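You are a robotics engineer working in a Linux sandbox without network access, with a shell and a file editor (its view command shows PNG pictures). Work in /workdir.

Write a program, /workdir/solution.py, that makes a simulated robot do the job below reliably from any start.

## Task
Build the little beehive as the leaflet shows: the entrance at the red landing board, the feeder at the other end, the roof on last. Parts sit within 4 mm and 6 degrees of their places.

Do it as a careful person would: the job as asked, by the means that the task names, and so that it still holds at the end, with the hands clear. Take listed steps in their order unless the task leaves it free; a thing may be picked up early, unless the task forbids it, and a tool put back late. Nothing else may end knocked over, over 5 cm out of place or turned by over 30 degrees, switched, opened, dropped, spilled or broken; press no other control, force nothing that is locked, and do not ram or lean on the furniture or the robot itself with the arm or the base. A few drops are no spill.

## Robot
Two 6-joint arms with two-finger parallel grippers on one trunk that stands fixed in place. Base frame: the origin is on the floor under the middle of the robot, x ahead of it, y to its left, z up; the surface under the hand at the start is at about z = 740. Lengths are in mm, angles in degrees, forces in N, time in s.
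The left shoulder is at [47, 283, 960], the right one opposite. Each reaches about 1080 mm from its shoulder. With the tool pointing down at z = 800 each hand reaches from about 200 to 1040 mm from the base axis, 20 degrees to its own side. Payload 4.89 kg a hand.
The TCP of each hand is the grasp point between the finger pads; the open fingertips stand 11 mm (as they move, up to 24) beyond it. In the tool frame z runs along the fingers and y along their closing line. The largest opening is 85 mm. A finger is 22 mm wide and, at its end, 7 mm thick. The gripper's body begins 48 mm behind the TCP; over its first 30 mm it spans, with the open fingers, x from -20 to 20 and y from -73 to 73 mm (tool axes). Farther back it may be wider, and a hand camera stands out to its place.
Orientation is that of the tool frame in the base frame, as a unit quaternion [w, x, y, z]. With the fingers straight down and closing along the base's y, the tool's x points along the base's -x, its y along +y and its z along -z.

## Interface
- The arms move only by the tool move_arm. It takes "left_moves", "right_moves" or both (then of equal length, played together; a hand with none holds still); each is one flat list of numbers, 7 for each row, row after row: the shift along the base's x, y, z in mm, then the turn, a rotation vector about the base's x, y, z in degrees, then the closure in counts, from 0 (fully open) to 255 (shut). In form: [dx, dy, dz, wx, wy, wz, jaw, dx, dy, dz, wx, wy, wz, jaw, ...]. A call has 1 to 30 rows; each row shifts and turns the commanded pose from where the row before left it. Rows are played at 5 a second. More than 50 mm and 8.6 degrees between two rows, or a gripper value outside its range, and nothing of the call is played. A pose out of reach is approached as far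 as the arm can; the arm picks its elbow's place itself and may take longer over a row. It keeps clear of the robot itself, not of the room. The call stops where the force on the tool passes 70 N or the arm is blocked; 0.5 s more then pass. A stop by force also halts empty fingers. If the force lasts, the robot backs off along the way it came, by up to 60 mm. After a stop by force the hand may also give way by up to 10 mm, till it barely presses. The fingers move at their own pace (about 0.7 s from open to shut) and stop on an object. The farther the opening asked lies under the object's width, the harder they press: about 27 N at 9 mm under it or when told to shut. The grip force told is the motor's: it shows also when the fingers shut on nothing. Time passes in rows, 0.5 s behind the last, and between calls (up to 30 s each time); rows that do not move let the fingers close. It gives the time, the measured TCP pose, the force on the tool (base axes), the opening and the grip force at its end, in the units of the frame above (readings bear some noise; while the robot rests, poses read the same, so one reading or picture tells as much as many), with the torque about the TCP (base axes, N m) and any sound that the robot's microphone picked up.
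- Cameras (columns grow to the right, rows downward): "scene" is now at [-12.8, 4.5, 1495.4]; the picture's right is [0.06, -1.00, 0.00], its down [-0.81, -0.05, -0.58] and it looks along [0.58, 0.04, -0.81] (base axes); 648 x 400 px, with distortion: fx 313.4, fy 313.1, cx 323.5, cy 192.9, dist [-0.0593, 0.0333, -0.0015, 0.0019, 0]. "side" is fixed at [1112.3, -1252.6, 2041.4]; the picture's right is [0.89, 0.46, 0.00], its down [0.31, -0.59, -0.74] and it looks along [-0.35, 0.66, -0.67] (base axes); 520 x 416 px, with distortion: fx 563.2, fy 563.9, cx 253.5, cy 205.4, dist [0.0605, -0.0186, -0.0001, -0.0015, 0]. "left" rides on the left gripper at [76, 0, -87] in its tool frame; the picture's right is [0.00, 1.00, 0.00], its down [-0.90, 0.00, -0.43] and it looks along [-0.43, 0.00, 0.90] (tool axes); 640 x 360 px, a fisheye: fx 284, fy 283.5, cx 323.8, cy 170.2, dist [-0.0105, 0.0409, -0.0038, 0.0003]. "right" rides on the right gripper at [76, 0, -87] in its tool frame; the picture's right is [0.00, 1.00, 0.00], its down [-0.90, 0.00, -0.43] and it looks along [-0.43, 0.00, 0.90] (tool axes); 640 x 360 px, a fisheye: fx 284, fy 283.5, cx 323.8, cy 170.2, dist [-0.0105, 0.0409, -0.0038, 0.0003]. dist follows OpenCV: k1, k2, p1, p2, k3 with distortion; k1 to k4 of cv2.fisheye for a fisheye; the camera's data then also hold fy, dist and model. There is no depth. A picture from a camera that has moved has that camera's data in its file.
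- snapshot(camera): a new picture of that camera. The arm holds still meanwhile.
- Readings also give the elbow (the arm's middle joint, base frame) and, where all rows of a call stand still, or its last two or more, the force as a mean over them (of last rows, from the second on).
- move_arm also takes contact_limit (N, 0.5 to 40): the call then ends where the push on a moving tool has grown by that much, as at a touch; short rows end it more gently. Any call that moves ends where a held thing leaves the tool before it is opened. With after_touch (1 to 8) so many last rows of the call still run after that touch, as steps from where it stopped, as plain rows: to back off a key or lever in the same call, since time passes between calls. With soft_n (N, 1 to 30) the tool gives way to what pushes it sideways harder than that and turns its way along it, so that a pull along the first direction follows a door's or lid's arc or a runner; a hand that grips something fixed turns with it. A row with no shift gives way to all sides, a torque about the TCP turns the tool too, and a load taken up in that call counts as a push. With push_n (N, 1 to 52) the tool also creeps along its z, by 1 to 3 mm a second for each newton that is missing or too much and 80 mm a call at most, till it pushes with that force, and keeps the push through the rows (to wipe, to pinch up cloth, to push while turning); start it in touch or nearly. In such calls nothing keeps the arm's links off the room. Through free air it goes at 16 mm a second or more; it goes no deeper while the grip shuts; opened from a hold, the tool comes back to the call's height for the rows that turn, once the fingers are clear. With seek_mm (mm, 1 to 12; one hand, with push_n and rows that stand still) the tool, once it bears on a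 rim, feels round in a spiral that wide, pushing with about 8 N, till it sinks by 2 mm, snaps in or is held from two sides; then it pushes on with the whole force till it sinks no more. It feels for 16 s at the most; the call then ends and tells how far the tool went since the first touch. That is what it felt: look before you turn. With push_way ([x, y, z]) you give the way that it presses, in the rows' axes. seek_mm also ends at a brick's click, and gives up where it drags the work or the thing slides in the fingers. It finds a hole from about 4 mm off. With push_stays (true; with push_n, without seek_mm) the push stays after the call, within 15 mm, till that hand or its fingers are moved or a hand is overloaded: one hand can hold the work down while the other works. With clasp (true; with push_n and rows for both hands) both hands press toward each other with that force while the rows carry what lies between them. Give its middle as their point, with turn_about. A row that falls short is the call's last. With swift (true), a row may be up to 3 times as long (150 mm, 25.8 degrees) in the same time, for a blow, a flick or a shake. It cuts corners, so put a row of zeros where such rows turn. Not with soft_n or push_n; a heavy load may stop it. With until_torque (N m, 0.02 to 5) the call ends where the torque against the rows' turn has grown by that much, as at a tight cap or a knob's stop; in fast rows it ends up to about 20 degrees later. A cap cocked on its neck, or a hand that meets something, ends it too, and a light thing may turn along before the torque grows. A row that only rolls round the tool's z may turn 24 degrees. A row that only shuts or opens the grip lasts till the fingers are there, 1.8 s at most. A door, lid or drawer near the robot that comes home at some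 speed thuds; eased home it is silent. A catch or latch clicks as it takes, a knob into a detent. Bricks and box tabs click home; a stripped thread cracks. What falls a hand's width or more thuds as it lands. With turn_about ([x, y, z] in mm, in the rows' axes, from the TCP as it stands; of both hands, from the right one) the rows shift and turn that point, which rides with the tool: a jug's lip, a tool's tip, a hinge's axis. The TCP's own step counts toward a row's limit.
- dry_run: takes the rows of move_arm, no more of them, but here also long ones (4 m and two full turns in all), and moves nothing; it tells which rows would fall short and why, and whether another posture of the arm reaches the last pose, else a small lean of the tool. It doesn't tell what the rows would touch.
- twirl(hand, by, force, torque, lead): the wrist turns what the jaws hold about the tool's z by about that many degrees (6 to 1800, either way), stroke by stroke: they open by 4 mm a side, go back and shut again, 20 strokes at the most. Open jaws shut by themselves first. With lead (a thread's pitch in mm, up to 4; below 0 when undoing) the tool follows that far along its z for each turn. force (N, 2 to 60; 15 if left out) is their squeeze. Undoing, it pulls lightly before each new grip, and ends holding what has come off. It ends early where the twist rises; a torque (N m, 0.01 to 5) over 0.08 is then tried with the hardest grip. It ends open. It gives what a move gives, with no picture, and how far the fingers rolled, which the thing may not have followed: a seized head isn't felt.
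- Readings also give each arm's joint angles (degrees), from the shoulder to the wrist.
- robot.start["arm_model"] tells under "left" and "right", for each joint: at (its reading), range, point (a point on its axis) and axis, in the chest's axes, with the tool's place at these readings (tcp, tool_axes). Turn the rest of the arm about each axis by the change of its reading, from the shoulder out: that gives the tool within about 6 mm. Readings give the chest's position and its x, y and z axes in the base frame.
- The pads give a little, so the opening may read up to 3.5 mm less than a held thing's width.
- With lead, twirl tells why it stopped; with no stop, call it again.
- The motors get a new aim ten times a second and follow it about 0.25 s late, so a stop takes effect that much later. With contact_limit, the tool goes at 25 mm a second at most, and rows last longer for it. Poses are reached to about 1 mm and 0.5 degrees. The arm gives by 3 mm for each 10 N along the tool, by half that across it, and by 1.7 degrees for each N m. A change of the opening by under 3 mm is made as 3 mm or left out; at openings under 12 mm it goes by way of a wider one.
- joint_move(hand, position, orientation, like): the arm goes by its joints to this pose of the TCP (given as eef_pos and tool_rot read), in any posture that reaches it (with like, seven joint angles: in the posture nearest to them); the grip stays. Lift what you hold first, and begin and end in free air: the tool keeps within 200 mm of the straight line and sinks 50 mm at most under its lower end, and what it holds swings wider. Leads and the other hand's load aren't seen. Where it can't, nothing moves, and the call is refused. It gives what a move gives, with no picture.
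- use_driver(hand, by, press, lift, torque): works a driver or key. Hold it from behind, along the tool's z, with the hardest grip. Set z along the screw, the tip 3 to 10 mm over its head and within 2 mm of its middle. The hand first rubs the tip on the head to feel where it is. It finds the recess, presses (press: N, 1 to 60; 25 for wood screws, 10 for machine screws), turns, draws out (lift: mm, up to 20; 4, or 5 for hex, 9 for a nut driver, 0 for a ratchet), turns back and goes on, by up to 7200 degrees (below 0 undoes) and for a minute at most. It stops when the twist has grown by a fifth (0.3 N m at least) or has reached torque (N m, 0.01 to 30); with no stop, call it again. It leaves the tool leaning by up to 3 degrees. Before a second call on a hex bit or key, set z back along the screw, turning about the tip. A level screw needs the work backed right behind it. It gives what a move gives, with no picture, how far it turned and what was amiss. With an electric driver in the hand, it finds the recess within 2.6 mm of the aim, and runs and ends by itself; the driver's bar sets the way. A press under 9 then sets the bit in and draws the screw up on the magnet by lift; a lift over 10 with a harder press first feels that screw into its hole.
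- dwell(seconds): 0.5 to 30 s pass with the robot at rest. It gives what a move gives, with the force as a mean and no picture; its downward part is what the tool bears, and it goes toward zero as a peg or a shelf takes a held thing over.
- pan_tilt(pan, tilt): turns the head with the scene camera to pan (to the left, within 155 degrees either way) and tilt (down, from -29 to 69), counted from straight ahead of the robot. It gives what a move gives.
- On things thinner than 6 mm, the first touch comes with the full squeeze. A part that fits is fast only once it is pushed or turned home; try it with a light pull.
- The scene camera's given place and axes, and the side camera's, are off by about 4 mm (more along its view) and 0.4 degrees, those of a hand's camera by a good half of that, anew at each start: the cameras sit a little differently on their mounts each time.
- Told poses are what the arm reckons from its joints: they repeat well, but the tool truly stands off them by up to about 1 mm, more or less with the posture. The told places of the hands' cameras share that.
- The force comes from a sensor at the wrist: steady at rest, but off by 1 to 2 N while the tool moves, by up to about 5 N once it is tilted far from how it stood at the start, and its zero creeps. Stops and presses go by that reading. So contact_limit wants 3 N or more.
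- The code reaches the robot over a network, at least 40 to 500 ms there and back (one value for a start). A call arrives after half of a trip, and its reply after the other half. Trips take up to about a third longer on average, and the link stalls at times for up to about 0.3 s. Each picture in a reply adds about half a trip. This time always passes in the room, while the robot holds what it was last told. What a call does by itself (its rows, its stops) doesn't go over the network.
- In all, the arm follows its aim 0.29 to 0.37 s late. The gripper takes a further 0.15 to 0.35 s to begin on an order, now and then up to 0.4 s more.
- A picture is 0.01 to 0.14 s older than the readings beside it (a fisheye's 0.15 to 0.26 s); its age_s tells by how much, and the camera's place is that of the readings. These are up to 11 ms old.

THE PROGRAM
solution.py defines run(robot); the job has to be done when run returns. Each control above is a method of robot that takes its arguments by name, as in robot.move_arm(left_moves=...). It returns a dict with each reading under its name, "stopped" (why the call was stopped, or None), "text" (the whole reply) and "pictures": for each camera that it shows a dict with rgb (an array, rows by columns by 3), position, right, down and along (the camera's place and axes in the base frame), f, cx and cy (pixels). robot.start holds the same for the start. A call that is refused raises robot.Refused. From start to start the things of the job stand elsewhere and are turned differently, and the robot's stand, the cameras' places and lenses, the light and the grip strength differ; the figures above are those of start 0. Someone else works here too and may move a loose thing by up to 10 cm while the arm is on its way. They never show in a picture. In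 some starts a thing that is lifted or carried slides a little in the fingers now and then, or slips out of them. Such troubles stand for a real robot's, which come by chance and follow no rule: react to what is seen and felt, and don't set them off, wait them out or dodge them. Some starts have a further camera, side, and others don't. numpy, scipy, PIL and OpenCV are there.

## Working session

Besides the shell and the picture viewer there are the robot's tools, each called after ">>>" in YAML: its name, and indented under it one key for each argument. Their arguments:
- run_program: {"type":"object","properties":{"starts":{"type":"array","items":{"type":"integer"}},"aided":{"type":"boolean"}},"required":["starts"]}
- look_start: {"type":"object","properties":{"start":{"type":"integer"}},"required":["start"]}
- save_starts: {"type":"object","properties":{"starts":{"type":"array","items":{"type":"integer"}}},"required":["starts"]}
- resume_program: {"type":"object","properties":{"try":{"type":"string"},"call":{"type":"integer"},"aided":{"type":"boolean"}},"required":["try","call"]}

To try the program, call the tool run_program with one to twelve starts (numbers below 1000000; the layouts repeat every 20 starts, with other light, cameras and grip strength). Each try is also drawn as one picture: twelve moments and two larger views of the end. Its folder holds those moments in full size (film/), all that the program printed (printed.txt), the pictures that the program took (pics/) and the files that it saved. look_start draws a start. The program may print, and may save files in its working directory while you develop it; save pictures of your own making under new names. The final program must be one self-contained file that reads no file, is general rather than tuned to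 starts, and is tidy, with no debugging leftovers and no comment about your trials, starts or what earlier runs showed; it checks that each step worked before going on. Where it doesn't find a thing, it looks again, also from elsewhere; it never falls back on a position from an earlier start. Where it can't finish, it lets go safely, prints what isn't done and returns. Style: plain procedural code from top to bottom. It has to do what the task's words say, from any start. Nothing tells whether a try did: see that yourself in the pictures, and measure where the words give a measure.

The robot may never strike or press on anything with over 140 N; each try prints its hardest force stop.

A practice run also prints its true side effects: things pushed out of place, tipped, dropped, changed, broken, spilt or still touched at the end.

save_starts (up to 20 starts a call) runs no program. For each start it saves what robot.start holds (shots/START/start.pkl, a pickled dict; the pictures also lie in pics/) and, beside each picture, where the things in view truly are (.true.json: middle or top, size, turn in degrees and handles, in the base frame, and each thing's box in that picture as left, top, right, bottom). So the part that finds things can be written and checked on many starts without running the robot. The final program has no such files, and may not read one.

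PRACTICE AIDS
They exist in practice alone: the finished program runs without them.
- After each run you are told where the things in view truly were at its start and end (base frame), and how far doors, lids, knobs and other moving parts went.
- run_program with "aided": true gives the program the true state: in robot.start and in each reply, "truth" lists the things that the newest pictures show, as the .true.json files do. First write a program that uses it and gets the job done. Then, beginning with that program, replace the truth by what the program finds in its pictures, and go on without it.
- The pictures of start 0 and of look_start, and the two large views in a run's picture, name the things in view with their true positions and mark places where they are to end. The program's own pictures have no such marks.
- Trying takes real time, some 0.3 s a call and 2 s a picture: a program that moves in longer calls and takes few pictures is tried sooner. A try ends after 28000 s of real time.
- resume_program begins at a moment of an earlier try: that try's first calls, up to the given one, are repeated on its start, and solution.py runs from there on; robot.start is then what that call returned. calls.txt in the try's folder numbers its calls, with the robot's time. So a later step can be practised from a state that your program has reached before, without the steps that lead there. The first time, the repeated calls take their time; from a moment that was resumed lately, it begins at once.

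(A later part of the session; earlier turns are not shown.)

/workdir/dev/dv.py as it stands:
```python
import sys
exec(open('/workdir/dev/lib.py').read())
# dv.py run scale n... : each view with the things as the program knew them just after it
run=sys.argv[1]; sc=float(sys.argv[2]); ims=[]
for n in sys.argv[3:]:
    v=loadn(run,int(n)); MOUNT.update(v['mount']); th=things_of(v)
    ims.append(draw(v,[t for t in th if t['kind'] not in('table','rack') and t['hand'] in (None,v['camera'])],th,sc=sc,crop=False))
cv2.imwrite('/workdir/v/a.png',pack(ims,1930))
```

```bash
cd /workdir; awk '$1>=533 && $1<=790' runs/013_start29/log.txt | cut -c1-200 | grep -v '^.\{7\} *\(> sight\|< sight\)' | head -190
```

```text
 533.2     . 205 l 4  [632.3, 127.6, 913.2] err [-0.4, 0.2, 0.4] [0.1, -0.1, 0.0] F [-0.4, -0.2, 0.3] [0.02, -0.06, -0.02] w 85.2 0.0 
 533.2    < let_go None
 533.2    > sits (left, plain wall[635.6, 127.9, 762.9, -0.1, -0.1, -179.9]m0.60, floor[636.1, 10.0, 763.6, 0.0, -0.0, -89.9])
 533.2     LOOK 51 left 
 533.2     fit floor  d [-0.09, 0.12, 0.11, -0.0, -0.0, 0.11] sup 0.48 n 936 [636.2, 10.1, 763.7, 0.0, -0.0, -89.8]
 533.2     fit plain wall  d [0.88, -0.26, -1.27, 0.11, -0.2, -0.11] sup 0.65 n 49 [634.7, 128.2, 762.4, 0.1, -0.2, -179.9]
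 533.2    < sits True plain wall[634.7, 128.2, 762.4, 0.1, -0.2, -179.9]m0.65
 533.2   < deliver True
 533.2  < fit_part True
 533.2  > fit_part (entrance wall, [118.0, 0.0, 0.0, 0.0, 0.0, 90.0])
 533.2   > choose 
 533.2   < choose (left, entrance wall[667.7, 248.0, 748.3, -0.3, -0.0, -90.0]m0.51, grip[-0.0, 0.0, 106.4, 180.0, 0.0, 180.0], [118.0, 0.0, 0.0, 0.0, 0.0, 90.0])
 533.2   > take (left, entrance wall[667.7, 248.0, 748.3, -0.3, -0.0, -90.0]m0.51, grip[-0.0, 0.0, 106.4, 180.0, 0.0, 180.0])
 538.8    . 208 l 18  [668.5, 247.5, 900.0] err [-0.0, -0.5, 0.3] [0.0, -0.1, 0.1] F [0.0, -0.5, 0.6] [0.07, 0.0, -0.01] w 85.2 0.0 
 538.8    LOOK 52 left 
 538.8    fit entrance wall  d [0.27, 0.39, -0.0, 0.06, 0.01, -0.09] sup 0.53 n 116 [668.2, 247.7, 748.3, -0.2, -0.0, -90.0]
 541.9    . 210 l 4  [668.5, 247.5, 900.1] err [0.0, 0.0, 0.1] [0.0, -0.0, -0.0] F [-0.2, -0.8, 0.4] [0.1, -0.02, 0.0] w 22.3 0.0 
 543.5    . 211 l 3  [668.7, 248.5, 886.6] err [-0.0, 0.8, -0.1] [0.0, -0.1, 0.2] F [0.0, -0.5, -0.1] [0.06, -0.01, 0.0] w 22.3 0.0 
 546.8    . 212 l 12 cl6 [668.2, 247.5, 854.4] err [-0.4, -0.2, -0.3] [0.0, 0.4, -0.3] F [-0.7, -0.5, 0.3] [0.07, -0.1, -0.01] w 22.3 0.0 
 549.2    . 213 l 4  [668.4, 247.5, 854.5] err [0.2, 0.0, 0.1] [-0.0, 0.0, -0.0] F [0.4, 0.0, 0.6] [0.1, -0.11, 0.02] w 10.0 42.0 
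 551.4    . 214 l 6  [668.4, 247.6, 879.5] err [0.0, 0.1, 0.0] [-0.0, 0.0, -0.0] F [-0.3, 0.0, -0.9] [-0.01, -0.04, -0.02] w 10.0 42.0 
 551.4   < take True entrance wall[0.2, 0.0, 106.1, 180.0, 0.0, 180.0]m0.53
 551.4   > deliver (entrance wall[0.2, 0.0, 106.1, 180.0, 0.0, 180.0]m0.53, floor[636.2, 10.1, 763.7, 0.0, -0.0, -89.8], [118.0, 0.0, 0.0, 0.0, 0.0, 90.0])
 551.4    > lower (entrance wall[0.2, 0.0, 106.1, 180.0, 0.0, 180.0]m0.53, floor[636.2, 10.1, 763.7, 0.0, -0.0, -89.8], [118.0, 0.0, 0.0, 0.0, 0.0, 90.0])
 556.5     . 215 l 20  [636.0, -108.9, 1014.1] err [-0.9, -1.0, 0.4] [-0.1, -0.1, 0.2] F [-0.4, 0.0, -0.6] [-0.03, -0.05, -0.01] w 10.0 41.0 
 559.2     . 216 l 8 cl8 [637.2, -107.8, 991.8] err [0.3, 0.1, 0.1] [-0.1, 0.0, 0.2] F [-0.1, -0.2, -0.3] [0.01, -0.01, 0.01] w 10.0 42.0 
 559.2      LOOK 53 left TRUE entrance wall off [-1.0, -0.1, -0.8] yaw -0.5 tilt 0
 559.2      fit entrance wall left d [-0.04, 0.36, 0.13, -0.12, 0.0, 0.11] sup 0.45 n 96 [0.2, 0.6, 106.2, -179.9, -0.0, -179.9]
 559.2      fit entrance wall left d [-0.76, 0.38, 1.02, -0.17, 0.42, 0.1] sup 0.50 n 97 [0.2, 0.7, 107.1, -179.8, -0.4, -179.9]
 559.2      fit entrance wall left d [-0.77, 0.41, 1.05, -0.18, 0.41, 0.09] sup 0.50 n 98 [0.1, 0.7, 107.1, -179.8, -0.4, -179.9]
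 559.2      fit floor  d [0.45, -0.54, 0.04, -0.0, -0.0, -0.0] sup 0.49 n 1086 [635.7, 9.6, 763.7, 0.0, -0.0, -89.8]
 562.3     . 218 l 7 cl8 [636.2, -107.8, 983.9] err [-0.1, 0.9, 0.0] [0.5, 0.0, -0.3] F [0.3, -0.3, -0.5] [0.03, 0.04, 0.01] w 10.0 42.0 
 569.2     . 219 l 30 cl10 [636.6, -108.8, 878.4] err [0.3, -0.1, -1.0] [-0.1, -0.1, -0.3] F [-0.4, -0.2, -0.4] [0.03, -0.06, 0.0] w 10.0 42.0 
 571.8     . 220 l 8 cl10 [636.3, -108.8, 871.0] err [0.0, -0.1, 4.1] [0.0, -0.1, 0.1] F [-1.1, 0.9, 6.8] [0.06, -0.28, 0.03] w 10.0 42.0 
 571.8     height 1.11
 571.8    < lower True
 571.8    > let_go (entrance wall[0.2, 0.6, 106.2, -179.9, -0.0, -179.9]m0.53)
 574.2     . 221 l 4  [636.3, -108.7, 871.0] err [0.0, 0.1, 0.0] [-0.1, -0.1, -0.0] F [-0.1, 0.2, 0.1] [-0.04, -0.03, 0.0] w 13.9 0.0 
 576.6     . 222 l 7  [636.5, -108.7, 911.8] err [0.4, -0.2, -4.2] [-0.0, 0.0, -0.0] F [0.2, 0.1, -0.3] [-0.02, 0.02, -0.02] w 13.9 0.0 
 579.4     . 223 l 4  [636.3, -108.7, 911.8] err [-0.2, 0.0, 0.0] [-0.0, 0.5, 0.1] F [0.4, -0.2, 0.1] [0.02, 0.05, -0.02] w 84.8 0.0 
 579.4    < let_go None
 579.4    > sits (left, entrance wall[636.3, -108.5, 764.8, 0.0, -0.1, 0.3]m0.53, floor[635.7, 9.6, 763.7, 0.0, -0.0, -89.8])
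 579.4     LOOK 54 left 
 579.4     fit floor  d [-0.25, -0.12, -0.01, 0.0, -0.0, -0.05] sup 0.45 n 934 [635.6, 9.9, 763.7, 0.0, -0.0, -89.8]
 579.4     fit entrance wall  d [0.16, 1.83, 0.05, 1.99, 0.36, 0.27] sup 0.56 n 103 [635.7, -104.4, 764.0, 2.0, 0.3, 0.4]
 579.4    < sits False entrance wall[635.7, -104.4, 764.0, 2.0, 0.3, 0.4]m0.56
 579.4   < deliver False
 579.4   > choose 
 579.4    > park (left)
 586.0     . 225 l 25  [430.2, 599.7, 1079.5] err [0.2, -0.3, -0.2] [-0.1, -0.2, -0.1] F [-0.1, -0.3, 0.3] [0.03, -0.02, 0.0] w 84.8 0.0 
 586.0    < park None
 586.0   < choose (right, entrance wall[635.7, -104.4, 764.0, 2.0, 0.3, 0.4]m0.56, grip[-0.0, 0.0, 106.4, 180.0, 0.0, 180.0], [118.0, 0.0, 0.0, 0.0, 0.0, 90.0])
 586.0   > measure_hive (right)
 592.4    . 227 r 25  [635.4, 10.1, 972.9] err [-0.2, 0.2, 0.2] [-0.1, 0.1, -0.2] F [-0.7, 0.5, -0.1] [-0.06, -0.11, 0.0] w 85.2 0.0 
 592.4    LOOK 55 right 
 599.9    . 229 r 30  [635.3, 9.8, 972.5] err [-0.3, -0.1, -0.2] [0.1, -0.1, 0.5] F [-1.1, 0.8, 0.2] [-0.1, -0.17, -0.01] w 85.2 0.0 
 599.9    LOOK 56 right 
 599.9    fit floor  d [-0.11, -0.25, -0.09, 0.0, -0.0, -0.06] sup 0.49 n 1813 [635.3, 10.0, 763.6, 0.0, -0.0, -89.9]
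 599.9   < measure_hive None
 599.9   > take (right, entrance wall[635.7, -104.4, 764.0, 2.0, 0.3, 0.4]m0.56, grip[-0.0, 0.0, 106.4, 180.0, 0.0, 180.0])
 605.8    . 231 r 21  [636.1, -110.3, 915.2] err [-0.5, -0.7, -0.1] [-0.2, -0.0, -0.4] F [-0.6, 0.4, -0.4] [-0.04, -0.09, 0.0] w 85.2 0.0 
 605.8    LOOK 57 right 
 605.8    fit entrance wall  d [-0.36, 0.22, -0.03, 0.06, -0.02, 0.04] sup 0.50 n 108 [635.3, -104.1, 763.9, 2.0, 0.3, 0.5]
 609.1    . 233 r 4  [636.0, -110.3, 915.3] err [-0.1, 0.0, 0.1] [0.0, 0.0, -0.0] F [-0.7, 0.2, -0.4] [-0.02, -0.11, 0.01] w 22.1 0.0 
 610.7    . 234 r 3  [636.7, -108.4, 902.3] err [0.5, 0.7, 0.1] [-0.2, 0.0, -0.0] F [-0.6, 0.4, -0.1] [-0.04, -0.09, 0.0] w 22.1 0.0 
 614.2    . 235 r 13 cl6 [635.8, -109.2, 870.7] err [-0.2, -1.3, 0.4] [0.2, 0.0, 0.1] F [-0.8, 1.3, 0.0] [-0.16, -0.13, 0.0] w 22.1 0.0 
 616.6    . 236 r 4  [635.8, -109.7, 870.6] err [0.0, -0.5, -0.1] [-0.5, 0.0, -0.2] F [-0.8, -1.0, -0.1] [-0.45, -0.08, -0.13] w 10.0 42.0 
 618.8    . 237 r 6  [635.3, -109.8, 894.8] err [-0.5, -0.1, -0.8] [-0.0, 0.1, 0.0] F [-0.7, -1.4, -1.9] [-0.36, -0.01, -0.14] w 10.0 42.0 
 618.8   < take True entrance wall[-0.2, 0.0, 106.9, 180.0, 0.0, 180.0]m0.50
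 618.8   > deliver (entrance wall[-0.2, 0.0, 106.9, 180.0, 0.0, 180.0]m0.50, floor[635.3, 10.0, 763.6, 0.0, -0.0, -89.9], [118.0, 0.0, 0.0, 0.0, 0.0, 90.0])
 618.8    > lower (entrance wall[-0.2, 0.0, 106.9, 180.0, 0.0, 180.0]m0.50, floor[635.3, 10.0, 763.6, 0.0, -0.0, -89.9], [118.0, 0.0, 0.0, 0.0, 0.0, 90.0])
 620.9     . 238 r 6  [635.5, -106.8, 1015.6] err [0.2, 1.2, 1.1] [0.7, -0.2, 0.3] F [-0.4, 0.7, -0.7] [-0.08, -0.07, -0.02] w 10.0 41.0 
 623.6     . 239 r 8 cl8 [635.8, -108.2, 992.1] err [0.5, -0.2, -0.4] [-0.3, -0.2, -0.1] F [-0.8, 0.6, -0.3] [-0.07, -0.13, 0.0] w 10.0 42.0 
 623.6      LOOK 58 right TRUE entrance wall off [-0.2, -0.5, 0.8] yaw -0.0 tilt 1
 623.6      fit entrance wall right d [-0.19, 0.34, 0.07, 0.0, -0.17, 0.13] sup 0.65 n 94 [-0.7, 0.3, 107.0, 180.0, 0.2, -179.9]
 623.6      fit entrance wall right d [-0.31, 0.35, 0.27, 0.02, -0.26, 0.15] sup 0.66 n 94 [-0.9, 0.3, 107.2, 180.0, 0.3, -179.8]
 623.6      fit entrance wall right d [0.94, 0.37, 0.17, 0.02, -1.04, 0.15] sup 0.63 n 89 [-1.0, 0.3, 107.0, 180.0, 1.0, -179.9]
 623.6      fit floor  d [-0.6, 0.04, 0.04, 0.0, -0.0, -0.04] sup 0.62 n 1078 [635.3, 10.6, 763.6, 0.0, -0.0, -89.9]
 626.5     . 241 r 6 cl8 [634.8, -108.2, 985.1] err [-0.3, -0.5, 0.5] [0.0, 0.2, 0.3] F [-0.1, 0.7, -0.9] [-0.1, -0.02, 0.01] w 10.0 42.0 
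 633.4     . 242 r 30 cl10 [635.3, -107.0, 878.9] err [0.2, 0.8, -1.2] [0.1, 0.2, -0.3] F [-0.5, 0.7, -0.5] [-0.09, -0.08, 0.0] w 10.0 42.0 
 636.0     . 243 r 8 cl10 [634.2, -107.9, 870.6] err [-0.9, -0.1, 3.0] [0.0, 0.2, 0.1] F [-3.1, 0.3, 7.5] [-0.19, -0.23, -0.03] w 10.0 42.0 
 636.0     height -0.02
 636.0    < lower True
 636.0    > let_go (entrance wall[-0.7, 0.3, 107.0, 180.0, 0.2, -179.9]m0.50)
 638.6     . 244 r 4  [634.2, -107.9, 870.6] err [0.0, 0.0, 0.0] [0.0, -0.1, -0.0] F [-0.5, 1.0, -0.1] [-0.14, -0.08, 0.0] w 13.9 0.0 
 641.0     . 245 r 7  [634.3, -108.0, 912.8] err [-0.1, -0.1, -2.8] [-0.0, 0.0, 0.0] F [-1.0, 1.0, -0.5] [-0.12, -0.15, -0.01] w 13.9 0.0 
 643.7     . 246 r 4  [634.3, -108.0, 912.7] err [0.0, 0.0, -0.1] [-0.0, 0.0, 0.0] F [-1.0, 0.7, -0.4] [-0.1, -0.15, -0.01] w 84.8 0.0 
 643.7    < let_go None
 643.7    > sits (right, entrance wall[634.2, -107.6, 763.6, -0.0, 0.2, 0.2]m0.50, floor[635.3, 10.6, 763.6, 0.0, -0.0, -89.9])
 643.7     LOOK 59 right 
 643.7     fit floor  d [0.11, -0.08, 0.2, 0.01, -0.0, -0.1] sup 0.56 n 947 [635.3, 10.5, 763.8, 0.0, -0.0, -90.0]
 643.7     fit entrance wall  d [-0.32, 1.69, -0.78, 1.97, -0.14, 0.3] sup 0.63 n 96 [635.0, -104.0, 763.3, 2.0, -0.2, 0.3]
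 643.7    < sits False entrance wall[635.0, -104.0, 763.3, 2.0, -0.2, 0.3]m0.63
 643.7   < deliver False
 643.7   > choose 
 643.7   < choose (right, entrance wall[635.0, -104.0, 763.3, 2.0, -0.2, 0.3]m0.63, grip[-0.0, 0.0, 106.4, 180.0, 0.0, 180.0], [118.0, 0.0, 0.0, 0.0, 0.0, 90.0])
 643.7   > take (right, entrance wall[635.0, -104.0, 763.3, 2.0, -0.2, 0.3]m0.63, grip[-0.0, 0.0, 106.4, 180.0, 0.0, 180.0])
 646.7    . 249 r 5  [635.3, -108.8, 913.9] err [0.7, 0.3, -0.7] [-0.2, -0.2, 0.2] F [-1.0, 0.8, -0.5] [-0.1, -0.15, -0.02] w 84.8 0.0 
 646.7    LOOK 60 right 
 646.7    fit entrance wall  d [-0.14, 0.22, -0.05, -0.02, -0.0, -0.01] sup 0.46 n 100 [634.9, -103.8, 763.2, 1.9, -0.2, 0.2]
 649.8    . 251 r 4  [635.3, -108.8, 913.9] err [0.0, 0.0, 0.0] [-0.0, 0.0, -0.0] F [-1.0, 0.7, -0.4] [-0.1, -0.15, -0.02] w 22.1 0.0 
 651.4    . 252 r 3  [633.5, -108.9, 901.9] err [-1.0, -0.4, 0.4] [0.2, -0.2, -0.4] F [-0.5, 0.9, -0.1] [-0.1, -0.08, -0.01] w 22.1 0.0 
 654.9    . 253 r 13 cl6 [634.8, -106.9, 869.4] err [0.3, 0.5, -0.2] [0.2, 0.4, 0.1] F [0.0, 0.7, -0.1] [-0.07, -0.02, 0.0] w 22.1 0.0 
 657.3    . 254 r 4  [634.5, -107.8, 869.3] err [-0.3, -0.9, -0.1] [-1.0, -0.0, -0.1] F [-0.8, -2.4, -0.1] [-0.37, -0.05, -0.06] w 10.0 42.0 
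 659.4    . 255 r 6  [634.6, -107.9, 892.9] err [0.1, -0.1, -1.4] [-0.0, 0.1, -0.1] F [-0.2, -2.0, -2.5] [-0.45, -0.04, -0.11] w 10.0 42.0 
 659.4   < take True entrance wall[0.3, 0.0, 106.2, 180.0, 0.0, 180.0]m0.46
 659.4   > deliver (entrance wall[0.3, 0.0, 106.2, 180.0, 0.0, 180.0]m0.46, floor[635.3, 10.5, 763.8, 0.0, -0.0, -90.0], [118.0, 0.0, 0.0, 0.0, 0.0, 90.0])
 659.4    > lower (entrance wall[0.3, 0.0, 106.2, 180.0, 0.0, 180.0]m0.46, floor[635.3, 10.5, 763.8, 0.0, -0.0, -90.0], [118.0, 0.0, 0.0, 0.0, 0.0, 90.0])
 661.6     . 256 r 6  [635.9, -105.8, 1016.1] err [0.5, 1.7, 2.0] [0.7, 0.0, 0.5] F [-0.7, 1.0, -0.9] [-0.13, -0.12, -0.01] w 10.0 42.0 
 664.4     . 257 r 8 cl8 [634.9, -107.6, 991.8] err [-0.5, -0.1, -0.3] [0.1, -0.6, 0.0] F [-0.4, 0.5, -0.4] [-0.07, -0.07, 0.0] w 10.0 42.0 
 664.4      LOOK 61 right TRUE entrance wall off [-0.2, -0.5, 0.4] yaw 0.0 tilt 1
 664.4      fit entrance wall right d [-0.33, 0.36, -0.08, 0.01, -0.08, 0.11] sup 0.66 n 95 [-0.2, 0.3, 106.1, 180.0, 0.1, -179.9]
 664.4      fit entrance wall right d [-0.47, 0.37, -0.05, 0.03, -0.06, 0.12] sup 0.66 n 95 [-0.3, 0.3, 106.2, 180.0, 0.1, -179.9]
 664.4      fit entrance wall right d [-0.47, 0.39, -0.05, 0.03, -0.05, 0.12] sup 0.67 n 95 [-0.3, 0.3, 106.2, 180.0, 0.1, -179.9]
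 664.4      fit floor  d [-0.06, -0.14, 0.11, 0.0, -0.0, 0.14] sup 0.59 n 1078 [635.1, 10.5, 763.9, 0.0, -0.0, -89.9]
 667.2     . 259 r 6 cl8 [635.2, -108.5, 983.6] err [0.0, -0.7, -0.5] [0.1, 0.4, -0.2] F [-0.1, 0.6, -0.2] [-0.08, -0.02, 0.0] w 10.0 42.0 
 674.2     . 260 r 30 cl10 [635.6, -107.2, 874.2] err [0.4, 0.6, -0.8] [-0.5, -0.1, -0.2] F [0.1, 0.4, -0.2] [-0.04, 0.01, 0.0] w 10.0 42.0 
 676.6     . 261 r 7 cl10 [635.7, -108.0, 869.2] err [0.5, -0.2, 2.1] [0.1, 0.2, 0.2] F [0.7, 1.1, 3.3] [-0.16, 0.14, 0.0] w 10.0 42.0 
 676.6     height -0.90
 676.6    < lower True
 676.6    > let_go (entrance wall[-0.2, 0.3, 106.1, 180.0, 0.1, -179.9]m0.46)
 679.1     . 262 r 4  [635.6, -108.0, 869.3] err [-0.1, 0.0, 0.1] [0.0, -0.1, -0.0] F [-0.1, 0.9, 0.3] [-0.12, 0.0, 0.01] w 14.8 0.0 
 681.5     . 263 r 7  [635.1, -107.7, 911.9] err [-0.6, 0.4, -2.4] [-0.0, 0.0, 0.0] F [-0.3, 0.7, -0.6] [-0.08, -0.05, -0.02] w 14.8 0.0 
 684.3     . 264 r 4  [635.1, -107.7, 911.9] err [0.0, 0.0, 0.0] [-0.0, 0.0, 0.0] F [-0.3, 0.8, -0.7] [-0.09, -0.06, -0.02] w 85.2 0.0 
 684.3    < let_go None
 684.3    > sits (right, entrance wall[635.5, -107.4, 763.1, 0.1, 0.2, 0.3]m0.46, floor[635.1, 10.5, 763.9, 0.0, -0.0, -89.9])
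 684.3     LOOK 62 right 
 684.3     fit floor  d [-0.24, 0.19, -0.08, 0.0, 0.0, -0.01] sup 0.56 n 941 [635.3, 10.8, 763.9, 0.0, -0.0, -89.9]
 684.3     fit entrance wall  d [0.17, 1.76, -1.06, 1.98, 0.06, 0.31] sup 0.63 n 96 [635.6, -103.6, 763.0, 2.0, 0.0, 0.4]
 684.3    < sits False entrance wall[635.6, -103.6, 763.0, 2.0, 0.0, 0.4]m0.63
 684.3   < deliver False
 684.3   > choose 
 684.3   < choose (right, entrance wall[635.6, -103.6, 763.0, 2.0, 0.0, 0.4]m0.63, grip[-0.0, 0.0, 106.4, 180.0, 0.0, 180.0], [118.0, 0.0, 0.0, 0.0, 0.0, 90.0])
 684.3   > take (right, entrance wall[635.6, -103.6, 763.0, 2.0, 0.0, 0.4]m0.63, grip[-0.0, 0.0, 106.4, 180.0, 0.0, 180.0])
 687.2    . 267 r 5  [636.1, -109.3, 914.6] err [0.4, -0.5, 0.3] [0.1, -0.5, 0.0] F [-0.3, 0.5, -0.1] [-0.04, -0.05, -0.01] w 85.2 0.0 
 687.2    LOOK 63 right 
 687.2    fit entrance wall  d [-0.02, -0.22, -0.03, 0.03, -0.01, 0.07] sup 0.47 n 104 [635.5, -103.8, 763.0, 2.0, 0.0, 0.5]
 690.3    . 269 r 4  [636.1, -109.3, 914.6] err [0.0, 0.0, 0.0] [-0.0, 0.0, -0.0] F [-0.2, 0.4, -0.4] [-0.04, -0.03, -0.01] w 22.3 0.0 
 691.9    . 270 r 3  [635.3, -108.2, 901.0] err [-0.3, 0.4, -0.3] [0.1, 0.1, -0.0] F [-0.1, 0.4, 0.1] [-0.02, -0.02, 0.0] w 22.3 0.0 
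 695.2    . 271 r 12 cl6 [635.2, -107.8, 869.0] err [-0.4, -0.3, -0.3] [0.1, 0.1, -0.0] F [-0.1, 0.2, 0.3] [-0.01, -0.03, 0.0] w 22.3 0.0 
 697.4    . 272 r 4  [635.3, -108.5, 869.0] err [0.1, -0.7, 0.0] [-0.6, 0.1, -0.1] F [-0.8, -2.4, 0.3] [-0.32, -0.07, -0.11] w 10.0 42.0 
 699.6    . 273 r 6  [634.6, -108.0, 893.2] err [-0.7, 0.5, -0.8] [0.0, -0.1, 0.2] F [-0.2, -2.4, -1.8] [-0.35, 0.0, 0.05] w 10.0 42.0 
 699.6   < take True entrance wall[-0.4, 0.0, 106.1, 180.0, 0.0, 180.0]m0.47
 699.6   > deliver (entrance wall[-0.4, 0.0, 106.1, 180.0, 0.0, 180.0]m0.47, floor[635.3, 10.8, 763.9, 0.0, -0.0, -89.9], [118.0, 0.0, 0.0, 0.0, 0.0, 90.0])
 699.6    > lower (entrance wall[-0.4, 0.0, 106.1, 180.0, 0.0, 180.0]m0.47, floor[635.3, 10.8, 763.9, 0.0, -0.0, -89.9], [118.0, 0.0, 0.0, 0.0, 0.0, 90.0])
 701.9     . 274 r 6  [635.5, -106.4, 1015.6] err [0.5, 0.8, 1.6] [0.5, 0.0, -0.1] F [-0.5, 0.3, -1.2] [-0.03, -0.07, -0.02] w 10.0 42.0 
 704.6     . 275 r 8 cl8 [634.9, -107.7, 991.4] err [-0.1, -0.5, -0.6] [-0.1, 0.0, -0.1] F [-0.3, 0.8, -0.4] [-0.09, -0.05, 0.0] w 10.0 42.0 
 704.6      LOOK 64 right TRUE entrance wall off [-0.3, -0.2, 0.7] yaw 0.0 tilt 0
 704.6      fit entrance wall right d [-0.1, 0.36, -0.18, -0.03, 0.08, 0.11] sup 0.63 n 94 [-0.4, 0.4, 105.9, -180.0, -0.1, -179.9]
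 704.6      fit entrance wall right d [-0.09, 0.38, -0.46, -0.06, 0.12, 0.13] sup 0.64 n 94 [-0.3, 0.5, 105.6, -179.9, -0.1, -179.9]
 704.6      fit entrance wall right d [-0.09, 0.4, -0.49, -0.06, 0.12, 0.12] sup 0.64 n 94 [-0.3, 0.5, 105.6, -179.9, -0.1, -179.9]
 704.6      fit floor  d [0.49, -0.48, 0.01, 0.0, -0.0, -0.14] sup 0.61 n 1080 [634.8, 10.3, 763.9, 0.0, -0.0, -90.0]
 707.5     . 277 r 6 cl8 [634.6, -107.9, 983.8] err [0.5, 0.1, 0.0] [-0.1, 0.1, -0.1] F [0.0, 0.3, -0.7] [-0.03, -0.01, 0.0] w 10.0 41.0 
 714.5     . 278 r 30 cl10 [633.4, -107.7, 879.0] err [-0.7, 0.4, -0.3] [-0.1, -0.0, -0.1] F [0.6, 0.8, -0.2] [-0.11, -0.09, 0.0] w 10.0 42.0 
 717.2     . 279 r 9 cl10 [634.7, -108.1, 869.0] err [0.6, -0.0, 2.2] [0.4, 0.2, -0.1] F [-1.2, 0.0, 4.7] [-0.08, -0.1, -0.02] w 10.0 42.0 
 717.2     height -0.79
 717.2    < lower True
 717.2    > let_go (entrance wall[-0.4, 0.4, 105.9, -180.0, -0.1, -179.9]m0.47)
 719.8     . 280 r 4  [634.6, -108.1, 869.0] err [-0.1, 0.0, 0.0] [0.0, -0.1, -0.0] F [0.0, 0.7, 0.0] [-0.09, -0.01, 0.0] w 14.8 0.0 
 722.2     . 281 r 7  [633.9, -108.2, 911.1] err [-0.7, 0.2, -2.9] [-0.0, 0.0, 0.0] F [0.0, 0.2, -0.4] [-0.02, -0.01, -0.01] w 14.8 0.0 
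 725.2     . 282 r 4  [634.0, -108.2, 911.2] err [0.1, 0.0, 0.1] [-0.0, 0.0, 0.0] F [-0.1, 0.5, -0.4] [-0.06, -0.03, -0.01] w 84.8 0.0 
 725.2    < let_go None
 725.2    > sits (right, entrance wall[634.9, -107.1, 763.1, 0.4, 0.2, -0.1]m0.47, floor[634.8, 10.3, 763.9, 0.0, -0.0, -90.0])
 725.2     LOOK 65 right 
 725.2     fit floor  d [-0.1, 0.24, -0.04, 0.0, 0.0, -0.05] sup 0.56 n 944 [635.1, 10.4, 763.8, 0.0, -0.0, -90.1]
 725.2     fit entrance wall  d [-0.25, 0.35, 0.54, -0.04, 0.09, 0.04] sup 0.53 n 117 [634.5, -107.3, 764.4, -0.0, 0.1, -0.1]
 725.2    < sits True entrance wall[634.5, -107.3, 764.4, -0.0, 0.1, -0.1]m0.53
 725.2   < deliver True
 725.2  < fit_part True
 725.2  > fit_part (slide, [125.5, 0.0, 0.0, 0.0, 0.0, 90.0])
 725.2   > choose 
 725.2   < choose None
 725.2   > choose 
 725.2   < choose None
 725.2   > choose 
 725.2   < choose None
 725.2   > choose 
 725.2   < choose (right, slide[468.3, -79.2, 757.8, 0.4, 0.0, 0.1]m0.57, grip[-0.0, -20.6, 54.9, -180.0, 14.0, -90.0], [125.5, 0.0, 0.0, 0.0, 0.0, 90.0])
 725.2   > take (right, slide[468.3, -79.2, 757.8, 0.4, 0.0, 0.1]m0.57, grip[-0.0, -20.6, 54.9, -180.0, 14.0, -90.0])
 732.4    . 285 r 23  [468.8, -111.0, 856.1] err [0.4, 0.4, 0.0] [0.0, -0.0, -0.0] F [-0.4, 0.5, 0.2] [-0.03, -0.05, -0.02] w 84.8 0.0 
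 732.4    LOOK 66 right 
 732.4    fit slide  d [-0.85, 1.55, -0.16, 0.01, -0.03, -0.5] sup 0.68 n 92 [467.6, -77.6, 757.6, 0.4, 0.0, -0.4]
 735.5    . 287 r 4  [468.8, -111.0, 856.1] err [0.0, 0.0, 0.0] [0.0, -0.0, 0.0] F [0.0, 0.6, 0.2] [-0.03, -0.01, 0.0] w 21.6 0.0 
 737.1    . 288 r 3  [467.2, -103.1, 831.1] err [-0.2, 0.2, 0.3] [0.0, -0.0, 0.5] F [-0.1, 0.5, -0.6] [0.01, -0.04, -0.02] w 21.6 0.0 
 739.8    . 289 r 9 cl6 [467.4, -98.4, 812.3] err [-0.0, 0.2, -0.1] [-0.0, -0.0, 0.0] F [0.3, 0.5, -0.1] [-0.01, 0.02, 0.0] w 21.6 0.0 
 742.2    . 290 r 4  [467.4, -98.4, 812.4] err [0.0, 0.0, 0.1] [0.0, 0.1, -0.5] F [-0.2, 1.2, 0.1] [-0.01, -0.05, 0.01] w 13.9 42.0 
 744.4    . 291 r 6  [467.4, -98.5, 837.5] err [0.0, -0.1, 0.1] [0.0, 0.0, -0.2] F [0.5, 0.8, -0.5] [-0.04, 0.06, 0.0] w 13.9 42.0 
 744.4   < take True slide[-6.5, 0.0, 58.1, 166.0, 0.0, -90.0]m0.68
 744.4   > deliver (slide[-6.5, 0.0, 58.1, 166.0, 0.0, -90.0]m0.68, floor[635.1, 10.4, 763.8, 0.0, -0.0, -90.1], [125.5, 0.0, 0.0, 0.0, 0.0, 90.0])
 744.4    > lower (slide[-6.5, 0.0, 58.1, 166.0, 0.0, -90.0]m0.68, floor[635.1, 10.4, 763.8, 0.0, -0.0, -90.1], [125.5, 0.0, 0.0, 0.0, 0.0, 90.0])
```

```bash
cd /workdir; awk '$1>=744 && $1<=800' runs/013_start29/log.txt | cut -c1-190 | grep -v '^.\{7\} *\(> sight\|< sight\)' | head -40; grep 'fit floor\|TRUE' runs/013_start29/log.txt | awk '$1>800' | cut -c1-150 | head -50; python dev/dv.py 013_start29 1.5 59 65 67 68
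```

```text
 744.4    . 291 r 6  [467.4, -98.5, 837.5] err [0.0, -0.1, 0.1] [0.0, 0.0, -0.2] F [0.5, 0.8, -0.5] [-0.04, 0.06, 0.0] w 13.9 42.0 
 744.4   < take True slide[-6.5, 0.0, 58.1, 166.0, 0.0, -90.0]m0.68
 744.4   > deliver (slide[-6.5, 0.0, 58.1, 166.0, 0.0, -90.0]m0.68, floor[635.1, 10.4, 763.8, 0.0, -0.0, -90.1], [125.5, 0.0, 0.0, 0.0, 0.0, 90.0])
 744.4    > lower (slide[-6.5, 0.0, 58.1, 166.0, 0.0, -90.0]m0.68, floor[635.1, 10.4, 763.8, 0.0, -0.0, -90.1], [125.5, 0.0, 0.0, 0.0, 0.0, 90.0])
 748.2     . 292 r 14  [634.8, -147.8, 959.4] err [0.1, -0.3, -0.3] [-0.1, -0.1, 0.2] F [-0.4, 0.7, -0.8] [-0.03, -0.06, -0.03] w 13.9 42.0 
 748.2      LOOK 67 right TRUE entrance slide off [0.2, 0.1, 0.5] yaw 0.8 tilt 2
 748.2      fit slide right d [0.13, 0.07, -0.04, -0.03, 0.29, 0.0] sup 0.49 n 36 [-6.2, 0.1, 58.1, 165.7, -0.0, -90.0]
 748.2      fit slide right d [0.36, 0.06, -0.68, -0.19, 0.57, 0.11] sup 0.53 n 36 [-5.7, 0.2, 57.5, 165.4, -0.2, -89.9]
 748.2      fit slide right d [5.38, 0.2, 4.78, -0.57, -9.71, 0.11] sup 0.57 n 38 [-8.0, 0.6, 61.2, 175.7, -0.6, -89.9]
 748.2      fit floor  d [0.08, -0.2, 0.0, 0.0, -0.0, -0.03] sup 0.52 n 720 [634.9, 10.3, 763.8, 0.0, -0.0, -90.1]
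 754.2     . 294 r 15 cl8 [635.1, -133.6, 868.0] err [0.6, 0.1, -0.3] [0.4, -0.0, 0.3] F [-0.1, 0.3, -0.2] [-0.02, -0.03, 0.01] w 13.9 42.0 
 754.2      LOOK 68 right TRUE entrance slide off [-0.2, 2.4, 4.4] yaw -0.2 tilt 7
 754.2      fit slide right d [-0.88, -0.02, -0.51, 0.0, -0.58, 0.02] sup 0.21 n 35 [-9.3, 0.6, 60.6, 176.3, -0.6, -89.9]
 754.2      fit slide right d [-0.9, -0.02, -1.76, 0.07, -0.64, -0.06] sup 0.50 n 34 [-9.4, 0.5, 59.4, 176.4, -0.5, -90.0]
 754.2      fit slide right d [8.4, 0.73, 0.88, 0.87, -13.12, 0.23] sup 0.35 n 57 [-9.4, 0.6, 59.1, -171.2, 0.3, -89.7]
 754.2      fit floor  d [-0.14, -0.32, -0.01, 0.0, 0.0, 0.08] sup 0.41 n 424 [634.6, 10.5, 763.8, 0.0, -0.0, -90.0]
 757.3     . 296 r 7 cl8 [634.2, -130.5, 858.8] err [-0.2, -2.3, 0.3] [-0.2, 0.1, -0.2] F [-0.6, -4.6, 1.3] [-0.04, -0.01, 0.04] w 13.9 42.0 
 759.6     . 297 r 23 cl10 [634.8, -130.1, 856.1] err [0.4, -1.9, 36.6] [-0.4, 0.1, -0.2] F [-0.4, -2.5, 0.8] [-0.03, 0.0, 0.01] w 13.9 42.0 STOP row 8 (right hand):  row's lin
 759.6     height 33.50
 761.4     . 298 r 4  [634.0, -129.7, 872.2] err [-0.8, 0.4, -0.4] [-0.0, -0.0, -0.0] F [0.1, -3.4, -2.1] [-0.14, -0.01, 0.0] w 13.9 42.0 
 763.3     . 299 r 4 cl8 [634.0, -132.2, 867.5] err [-0.4, 2.0, 1.0] [0.1, 0.1, -0.2] F [-0.2, 0.7, -0.5] [-0.08, -0.02, -0.01] w 13.9 42.0 
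 763.3      LOOK 69 right TRUE entrance slide off [-0.0, 1.6, 2.2] yaw 0.2 tilt 8
 763.3      fit slide right d [-0.0, -0.01, -0.03, 0.01, 0.01, -0.01] sup 0.50 n 34 [-9.4, 0.5, 59.3, 176.3, -0.5, -90.0]
 763.3      fit slide right d [0.33, -0.02, -0.72, 0.06, 0.08, -0.04] sup 0.51 n 34 [-9.0, 0.5, 58.7, 176.3, -0.4, -90.0]
 763.3      fit slide right d [7.9, -0.15, 4.29, -0.07, -12.43, -0.12] sup 0.40 n 52 [-10.4, 0.5, 60.7, -171.2, -0.6, -90.2]
 763.3      fit floor  d [-1.25, 0.19, -0.05, 0.0, 0.0, -0.1] sup 0.35 n 423 [634.7, 11.7, 763.8, 0.0, -0.0, -90.1]
 765.9     . 301 r 7 cl8 [634.8, -130.4, 860.7] err [0.5, -3.5, 2.3] [-0.2, 0.1, 0.0] F [0.0, -0.5, -0.8] [-0.11, 0.0, 0.01] w 13.9 42.0 STOP row 6 (right hand):  row's lin
 768.4     . 302 r 24 cl10 [634.9, -130.3, 856.1] err [0.6, -3.4, 36.7] [-0.3, 0.1, 0.0] F [-0.2, -3.0, 0.0] [-0.11, 0.01, 0.02] w 13.9 42.0 STOP row 9 (right hand):  row's lin
 768.4     height 33.59
 770.2     . 303 r 4  [634.9, -129.8, 872.5] err [0.0, 0.5, -0.0] [0.1, -0.1, -0.0] F [-0.2, -2.0, -2.1] [-0.2, -0.06, 0.0] w 13.9 42.0 
 772.0     . 304 r 4 cl8 [634.1, -131.7, 867.5] err [-0.2, 1.2, 1.1] [0.3, 0.1, 0.1] F [-0.2, 0.5, -0.4] [-0.07, -0.03, 0.0] w 13.9 42.0 
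 772.0      LOOK 70 right TRUE entrance slide off [-0.1, 2.0, 2.1] yaw 0.0 tilt 8
 772.0      fit slide right d [0.01, -0.01, -0.02, 0.01, 0.01, -0.01] sup 0.52 n 34 [-9.4, 0.5, 59.3, 176.3, -0.5, -90.0]
 772.0      fit slide right d [0.37, -0.01, -0.75, 0.05, 0.07, -0.04] sup 0.53 n 34 [-9.0, 0.5, 58.6, 176.3, -0.5, -90.1]
 772.0      fit slide right d [8.64, 0.31, 3.28, 0.33, -12.49, 0.16] sup 0.42 n 52 [-9.7, 0.5, 59.6, -171.2, -0.2, -89.9]
 772.0      fit floor  d [0.23, -0.0, -0.09, 0.0, 0.0, 0.05] sup 0.37 n 426 [634.7, 11.5, 763.7, 0.0, -0.0, -90.1]
 774.6     . 306 r 7 cl8 [634.2, -130.1, 860.4] err [-0.2, -4.5, 2.1] [-0.2, -0.2, -0.0] F [-0.1, -0.6, -1.1] [-0.13, -0.02, 0.0] w 13.9 42.0 STOP row 6 (right hand):  row's lin
 777.2     . 307 r 24 cl10 [635.2, -130.0, 856.1] err [0.7, -4.3, 36.8] [-0.2, -0.1, 0.0] F [-0.6, -3.0, -0.9] [-0.17, -0.03, 0.01] w 13.9 42.0 STOP row 9 (right hand):  row's lin
 777.2     height 33.72
 778.9     . 308 r 4  [634.6, -129.3, 872.7] err [-0.6, 0.7, 0.3] [-0.1, -0.1, -0.0] F [0.0, -3.8, -2.2] [-0.2, -0.03, 0.0] w 13.9 42.0 
 807.6      LOOK 74 right TRUE entrance slide off [0.5, 2.0, 2.0] yaw 0.1 tilt 8
 807.6      fit floor  d [0.28, -0.21, -0.07, 0.0, 0.0, 0.01] sup 0.33 n 424 [634.4, 12.6, 763.5, 0.0, -0.0, -90.0]
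 816.7      LOOK 75 right TRUE entrance slide off [0.2, 2.0, 2.4] yaw 0.0 tilt 8
 816.7      fit floor  d [-2.24, 0.35, -0.09, 0.0, 0.0, -0.11] sup 0.38 n 418 [634.7, 14.9, 763.4, 0.0, -0.0, -90.1]
 825.8      LOOK 76 right TRUE entrance slide off [0.3, 1.8, 1.7] yaw 0.0 tilt 8
 825.8      fit floor  d [-1.14, -0.24, -0.02, 0.0, -0.0, 0.04] sup 0.35 n 418 [634.5, 16.0, 763.4, 0.0, -0.0, -90.1]
 834.5      LOOK 77 right TRUE entrance slide off [0.3, 1.7, 1.6] yaw 0.2 tilt 7
 834.5      fit floor  d [-0.05, -0.15, -0.09, 0.0, 0.0, -0.05] sup 0.39 n 424 [634.4, 16.0, 763.3, 0.0, -0.0, -90.1]
 843.6      LOOK 78 right TRUE entrance slide off [0.5, 1.9, 1.9] yaw 0.2 tilt 8
 843.6      fit floor  d [-0.22, -0.09, -0.08, 0.0, 0.0, 0.06] sup 0.39 n 424 [634.3, 16.3, 763.2, 0.0, -0.0, -90.1]
 852.7      LOOK 79 right TRUE entrance slide off [0.3, 2.1, 1.7] yaw -0.4 tilt 8
 852.7      fit floor  d [-2.0, 0.0, -0.04, 0.0, 0.0, 0.03] sup 0.38 n 421 [634.3, 18.3, 763.2, 0.0, -0.0, -90.0]
 901.7      LOOK 81 right TRUE entrance slide off [0.5, 2.4, -6.2] yaw 0.9 tilt 2
 901.7      fit floor  d [-0.36, 0.38, 0.04, 0.0, -0.0, -0.17] sup 0.46 n 706 [634.6, 18.6, 763.2, 0.0, -0.0, -90.2]
 907.1      LOOK 82 right TRUE entrance slide off [-0.7, 9.3, -9.4] yaw 0.3 tilt 6
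 907.1      fit floor  d [-0.56, -0.08, -0.03, 0.0, -0.0, 0.01] sup 0.35 n 433 [634.6, 19.2, 763.2, 0.0, -0.0, -90.2]
 915.5      LOOK 83 right TRUE entrance slide off [-0.6, 9.2, -9.9] yaw 0.3 tilt 7
 915.5      fit floor  d [-3.86, -0.08, -0.05, 0.0, 0.0, 0.13] sup 0.32 n 416 [634.5, 23.0, 763.1, 0.0, -0.0, -90.1]
 922.4      LOOK 84 right TRUE entrance slide off [-1.0, 8.5, -9.8] yaw 0.0 tilt 7
 922.4      fit floor  d [-2.2, 0.11, -0.04, -0.0, -0.0, 0.08] sup 0.35 n 408 [634.6, 25.2, 763.1, 0.0, -0.0, -90.0]
 929.2      LOOK 85 right TRUE entrance slide off [-0.9, 9.3, -9.2] yaw 0.0 tilt 7
 929.2      fit floor  d [-1.05, -0.06, -0.04, -0.0, -0.0, 0.14] sup 0.39 n 415 [634.5, 26.3, 763.0, 0.0, -0.0, -89.8]
 936.0      LOOK 86 right TRUE entrance slide off [-1.3, 9.3, -9.5] yaw -0.1 tilt 7
 936.0      fit floor  d [-1.46, 0.26, -0.01, -0.0, -0.0, -0.06] sup 0.34 n 416 [634.8, 27.8, 763.0, 0.0, -0.0, -89.9]
 942.9      LOOK 87 right TRUE entrance slide off [-1.3, 8.3, -9.9] yaw 0.1 tilt 7
 942.9      fit floor  d [-1.75, -0.45, -0.04, -0.0, -0.0, 0.14] sup 0.39 n 411 [634.4, 29.5, 763.0, 0.0, -0.0, -89.8]
 949.9      LOOK 88 right TRUE entrance slide off [-0.4, 8.8, -9.4] yaw -0.1 tilt 8
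 949.9      fit floor  d [-0.59, 0.21, -0.04, -0.0, -0.0, -0.07] sup 0.34 n 411 [634.6, 30.1, 762.9, 0.0, -0.0, -89.8]
 956.9      LOOK 89 right TRUE entrance slide off [-0.4, 8.7, -9.4] yaw 0.1 tilt 7
 956.9      fit floor  d [-1.86, -0.19, -0.02, -0.0, -0.0, 0.16] sup 0.40 n 414 [634.4, 32.0, 762.9, 0.0, -0.0, -89.7]
 963.8      LOOK 90 right TRUE entrance slide off [-1.1, 9.3, -10.0] yaw -0.0 tilt 7
 963.8      fit floor  d [-0.53, 0.11, -0.02, -0.0, -0.0, -0.0] sup 0.34 n 409 [634.5, 32.5, 762.9, 0.0, -0.0, -89.7]
 970.7      LOOK 91 right TRUE entrance slide off [-0.8, 8.9, -9.6] yaw -0.2 tilt 7
 970.7      fit floor  d [-2.03, -0.05, 0.01, 0.0, -0.0, 0.14] sup 0.38 n 417 [634.4, 34.5, 762.9, 0.0, -0.0, -89.5]
 977.5      LOOK 92 right TRUE entrance slide off [-0.5, 8.5, -9.8] yaw -0.2 tilt 7
 977.5      fit floor  d [-0.81, -0.01, -0.02, -0.0, -0.0, -0.03] sup 0.34 n 414 [634.4, 35.3, 762.9, 0.0, -0.0, -89.6]
 984.3      LOOK 93 right TRUE entrance slide off [-1.1, 9.2, -9.6] yaw -0.3 tilt 7
 984.3      fit floor  d [-0.32, -0.07, -0.02, -0.0, -0.0, 0.06] sup 0.34 n 414 [634.3, 35.7, 762.9, 0.0, -0.0, -89.5]
```

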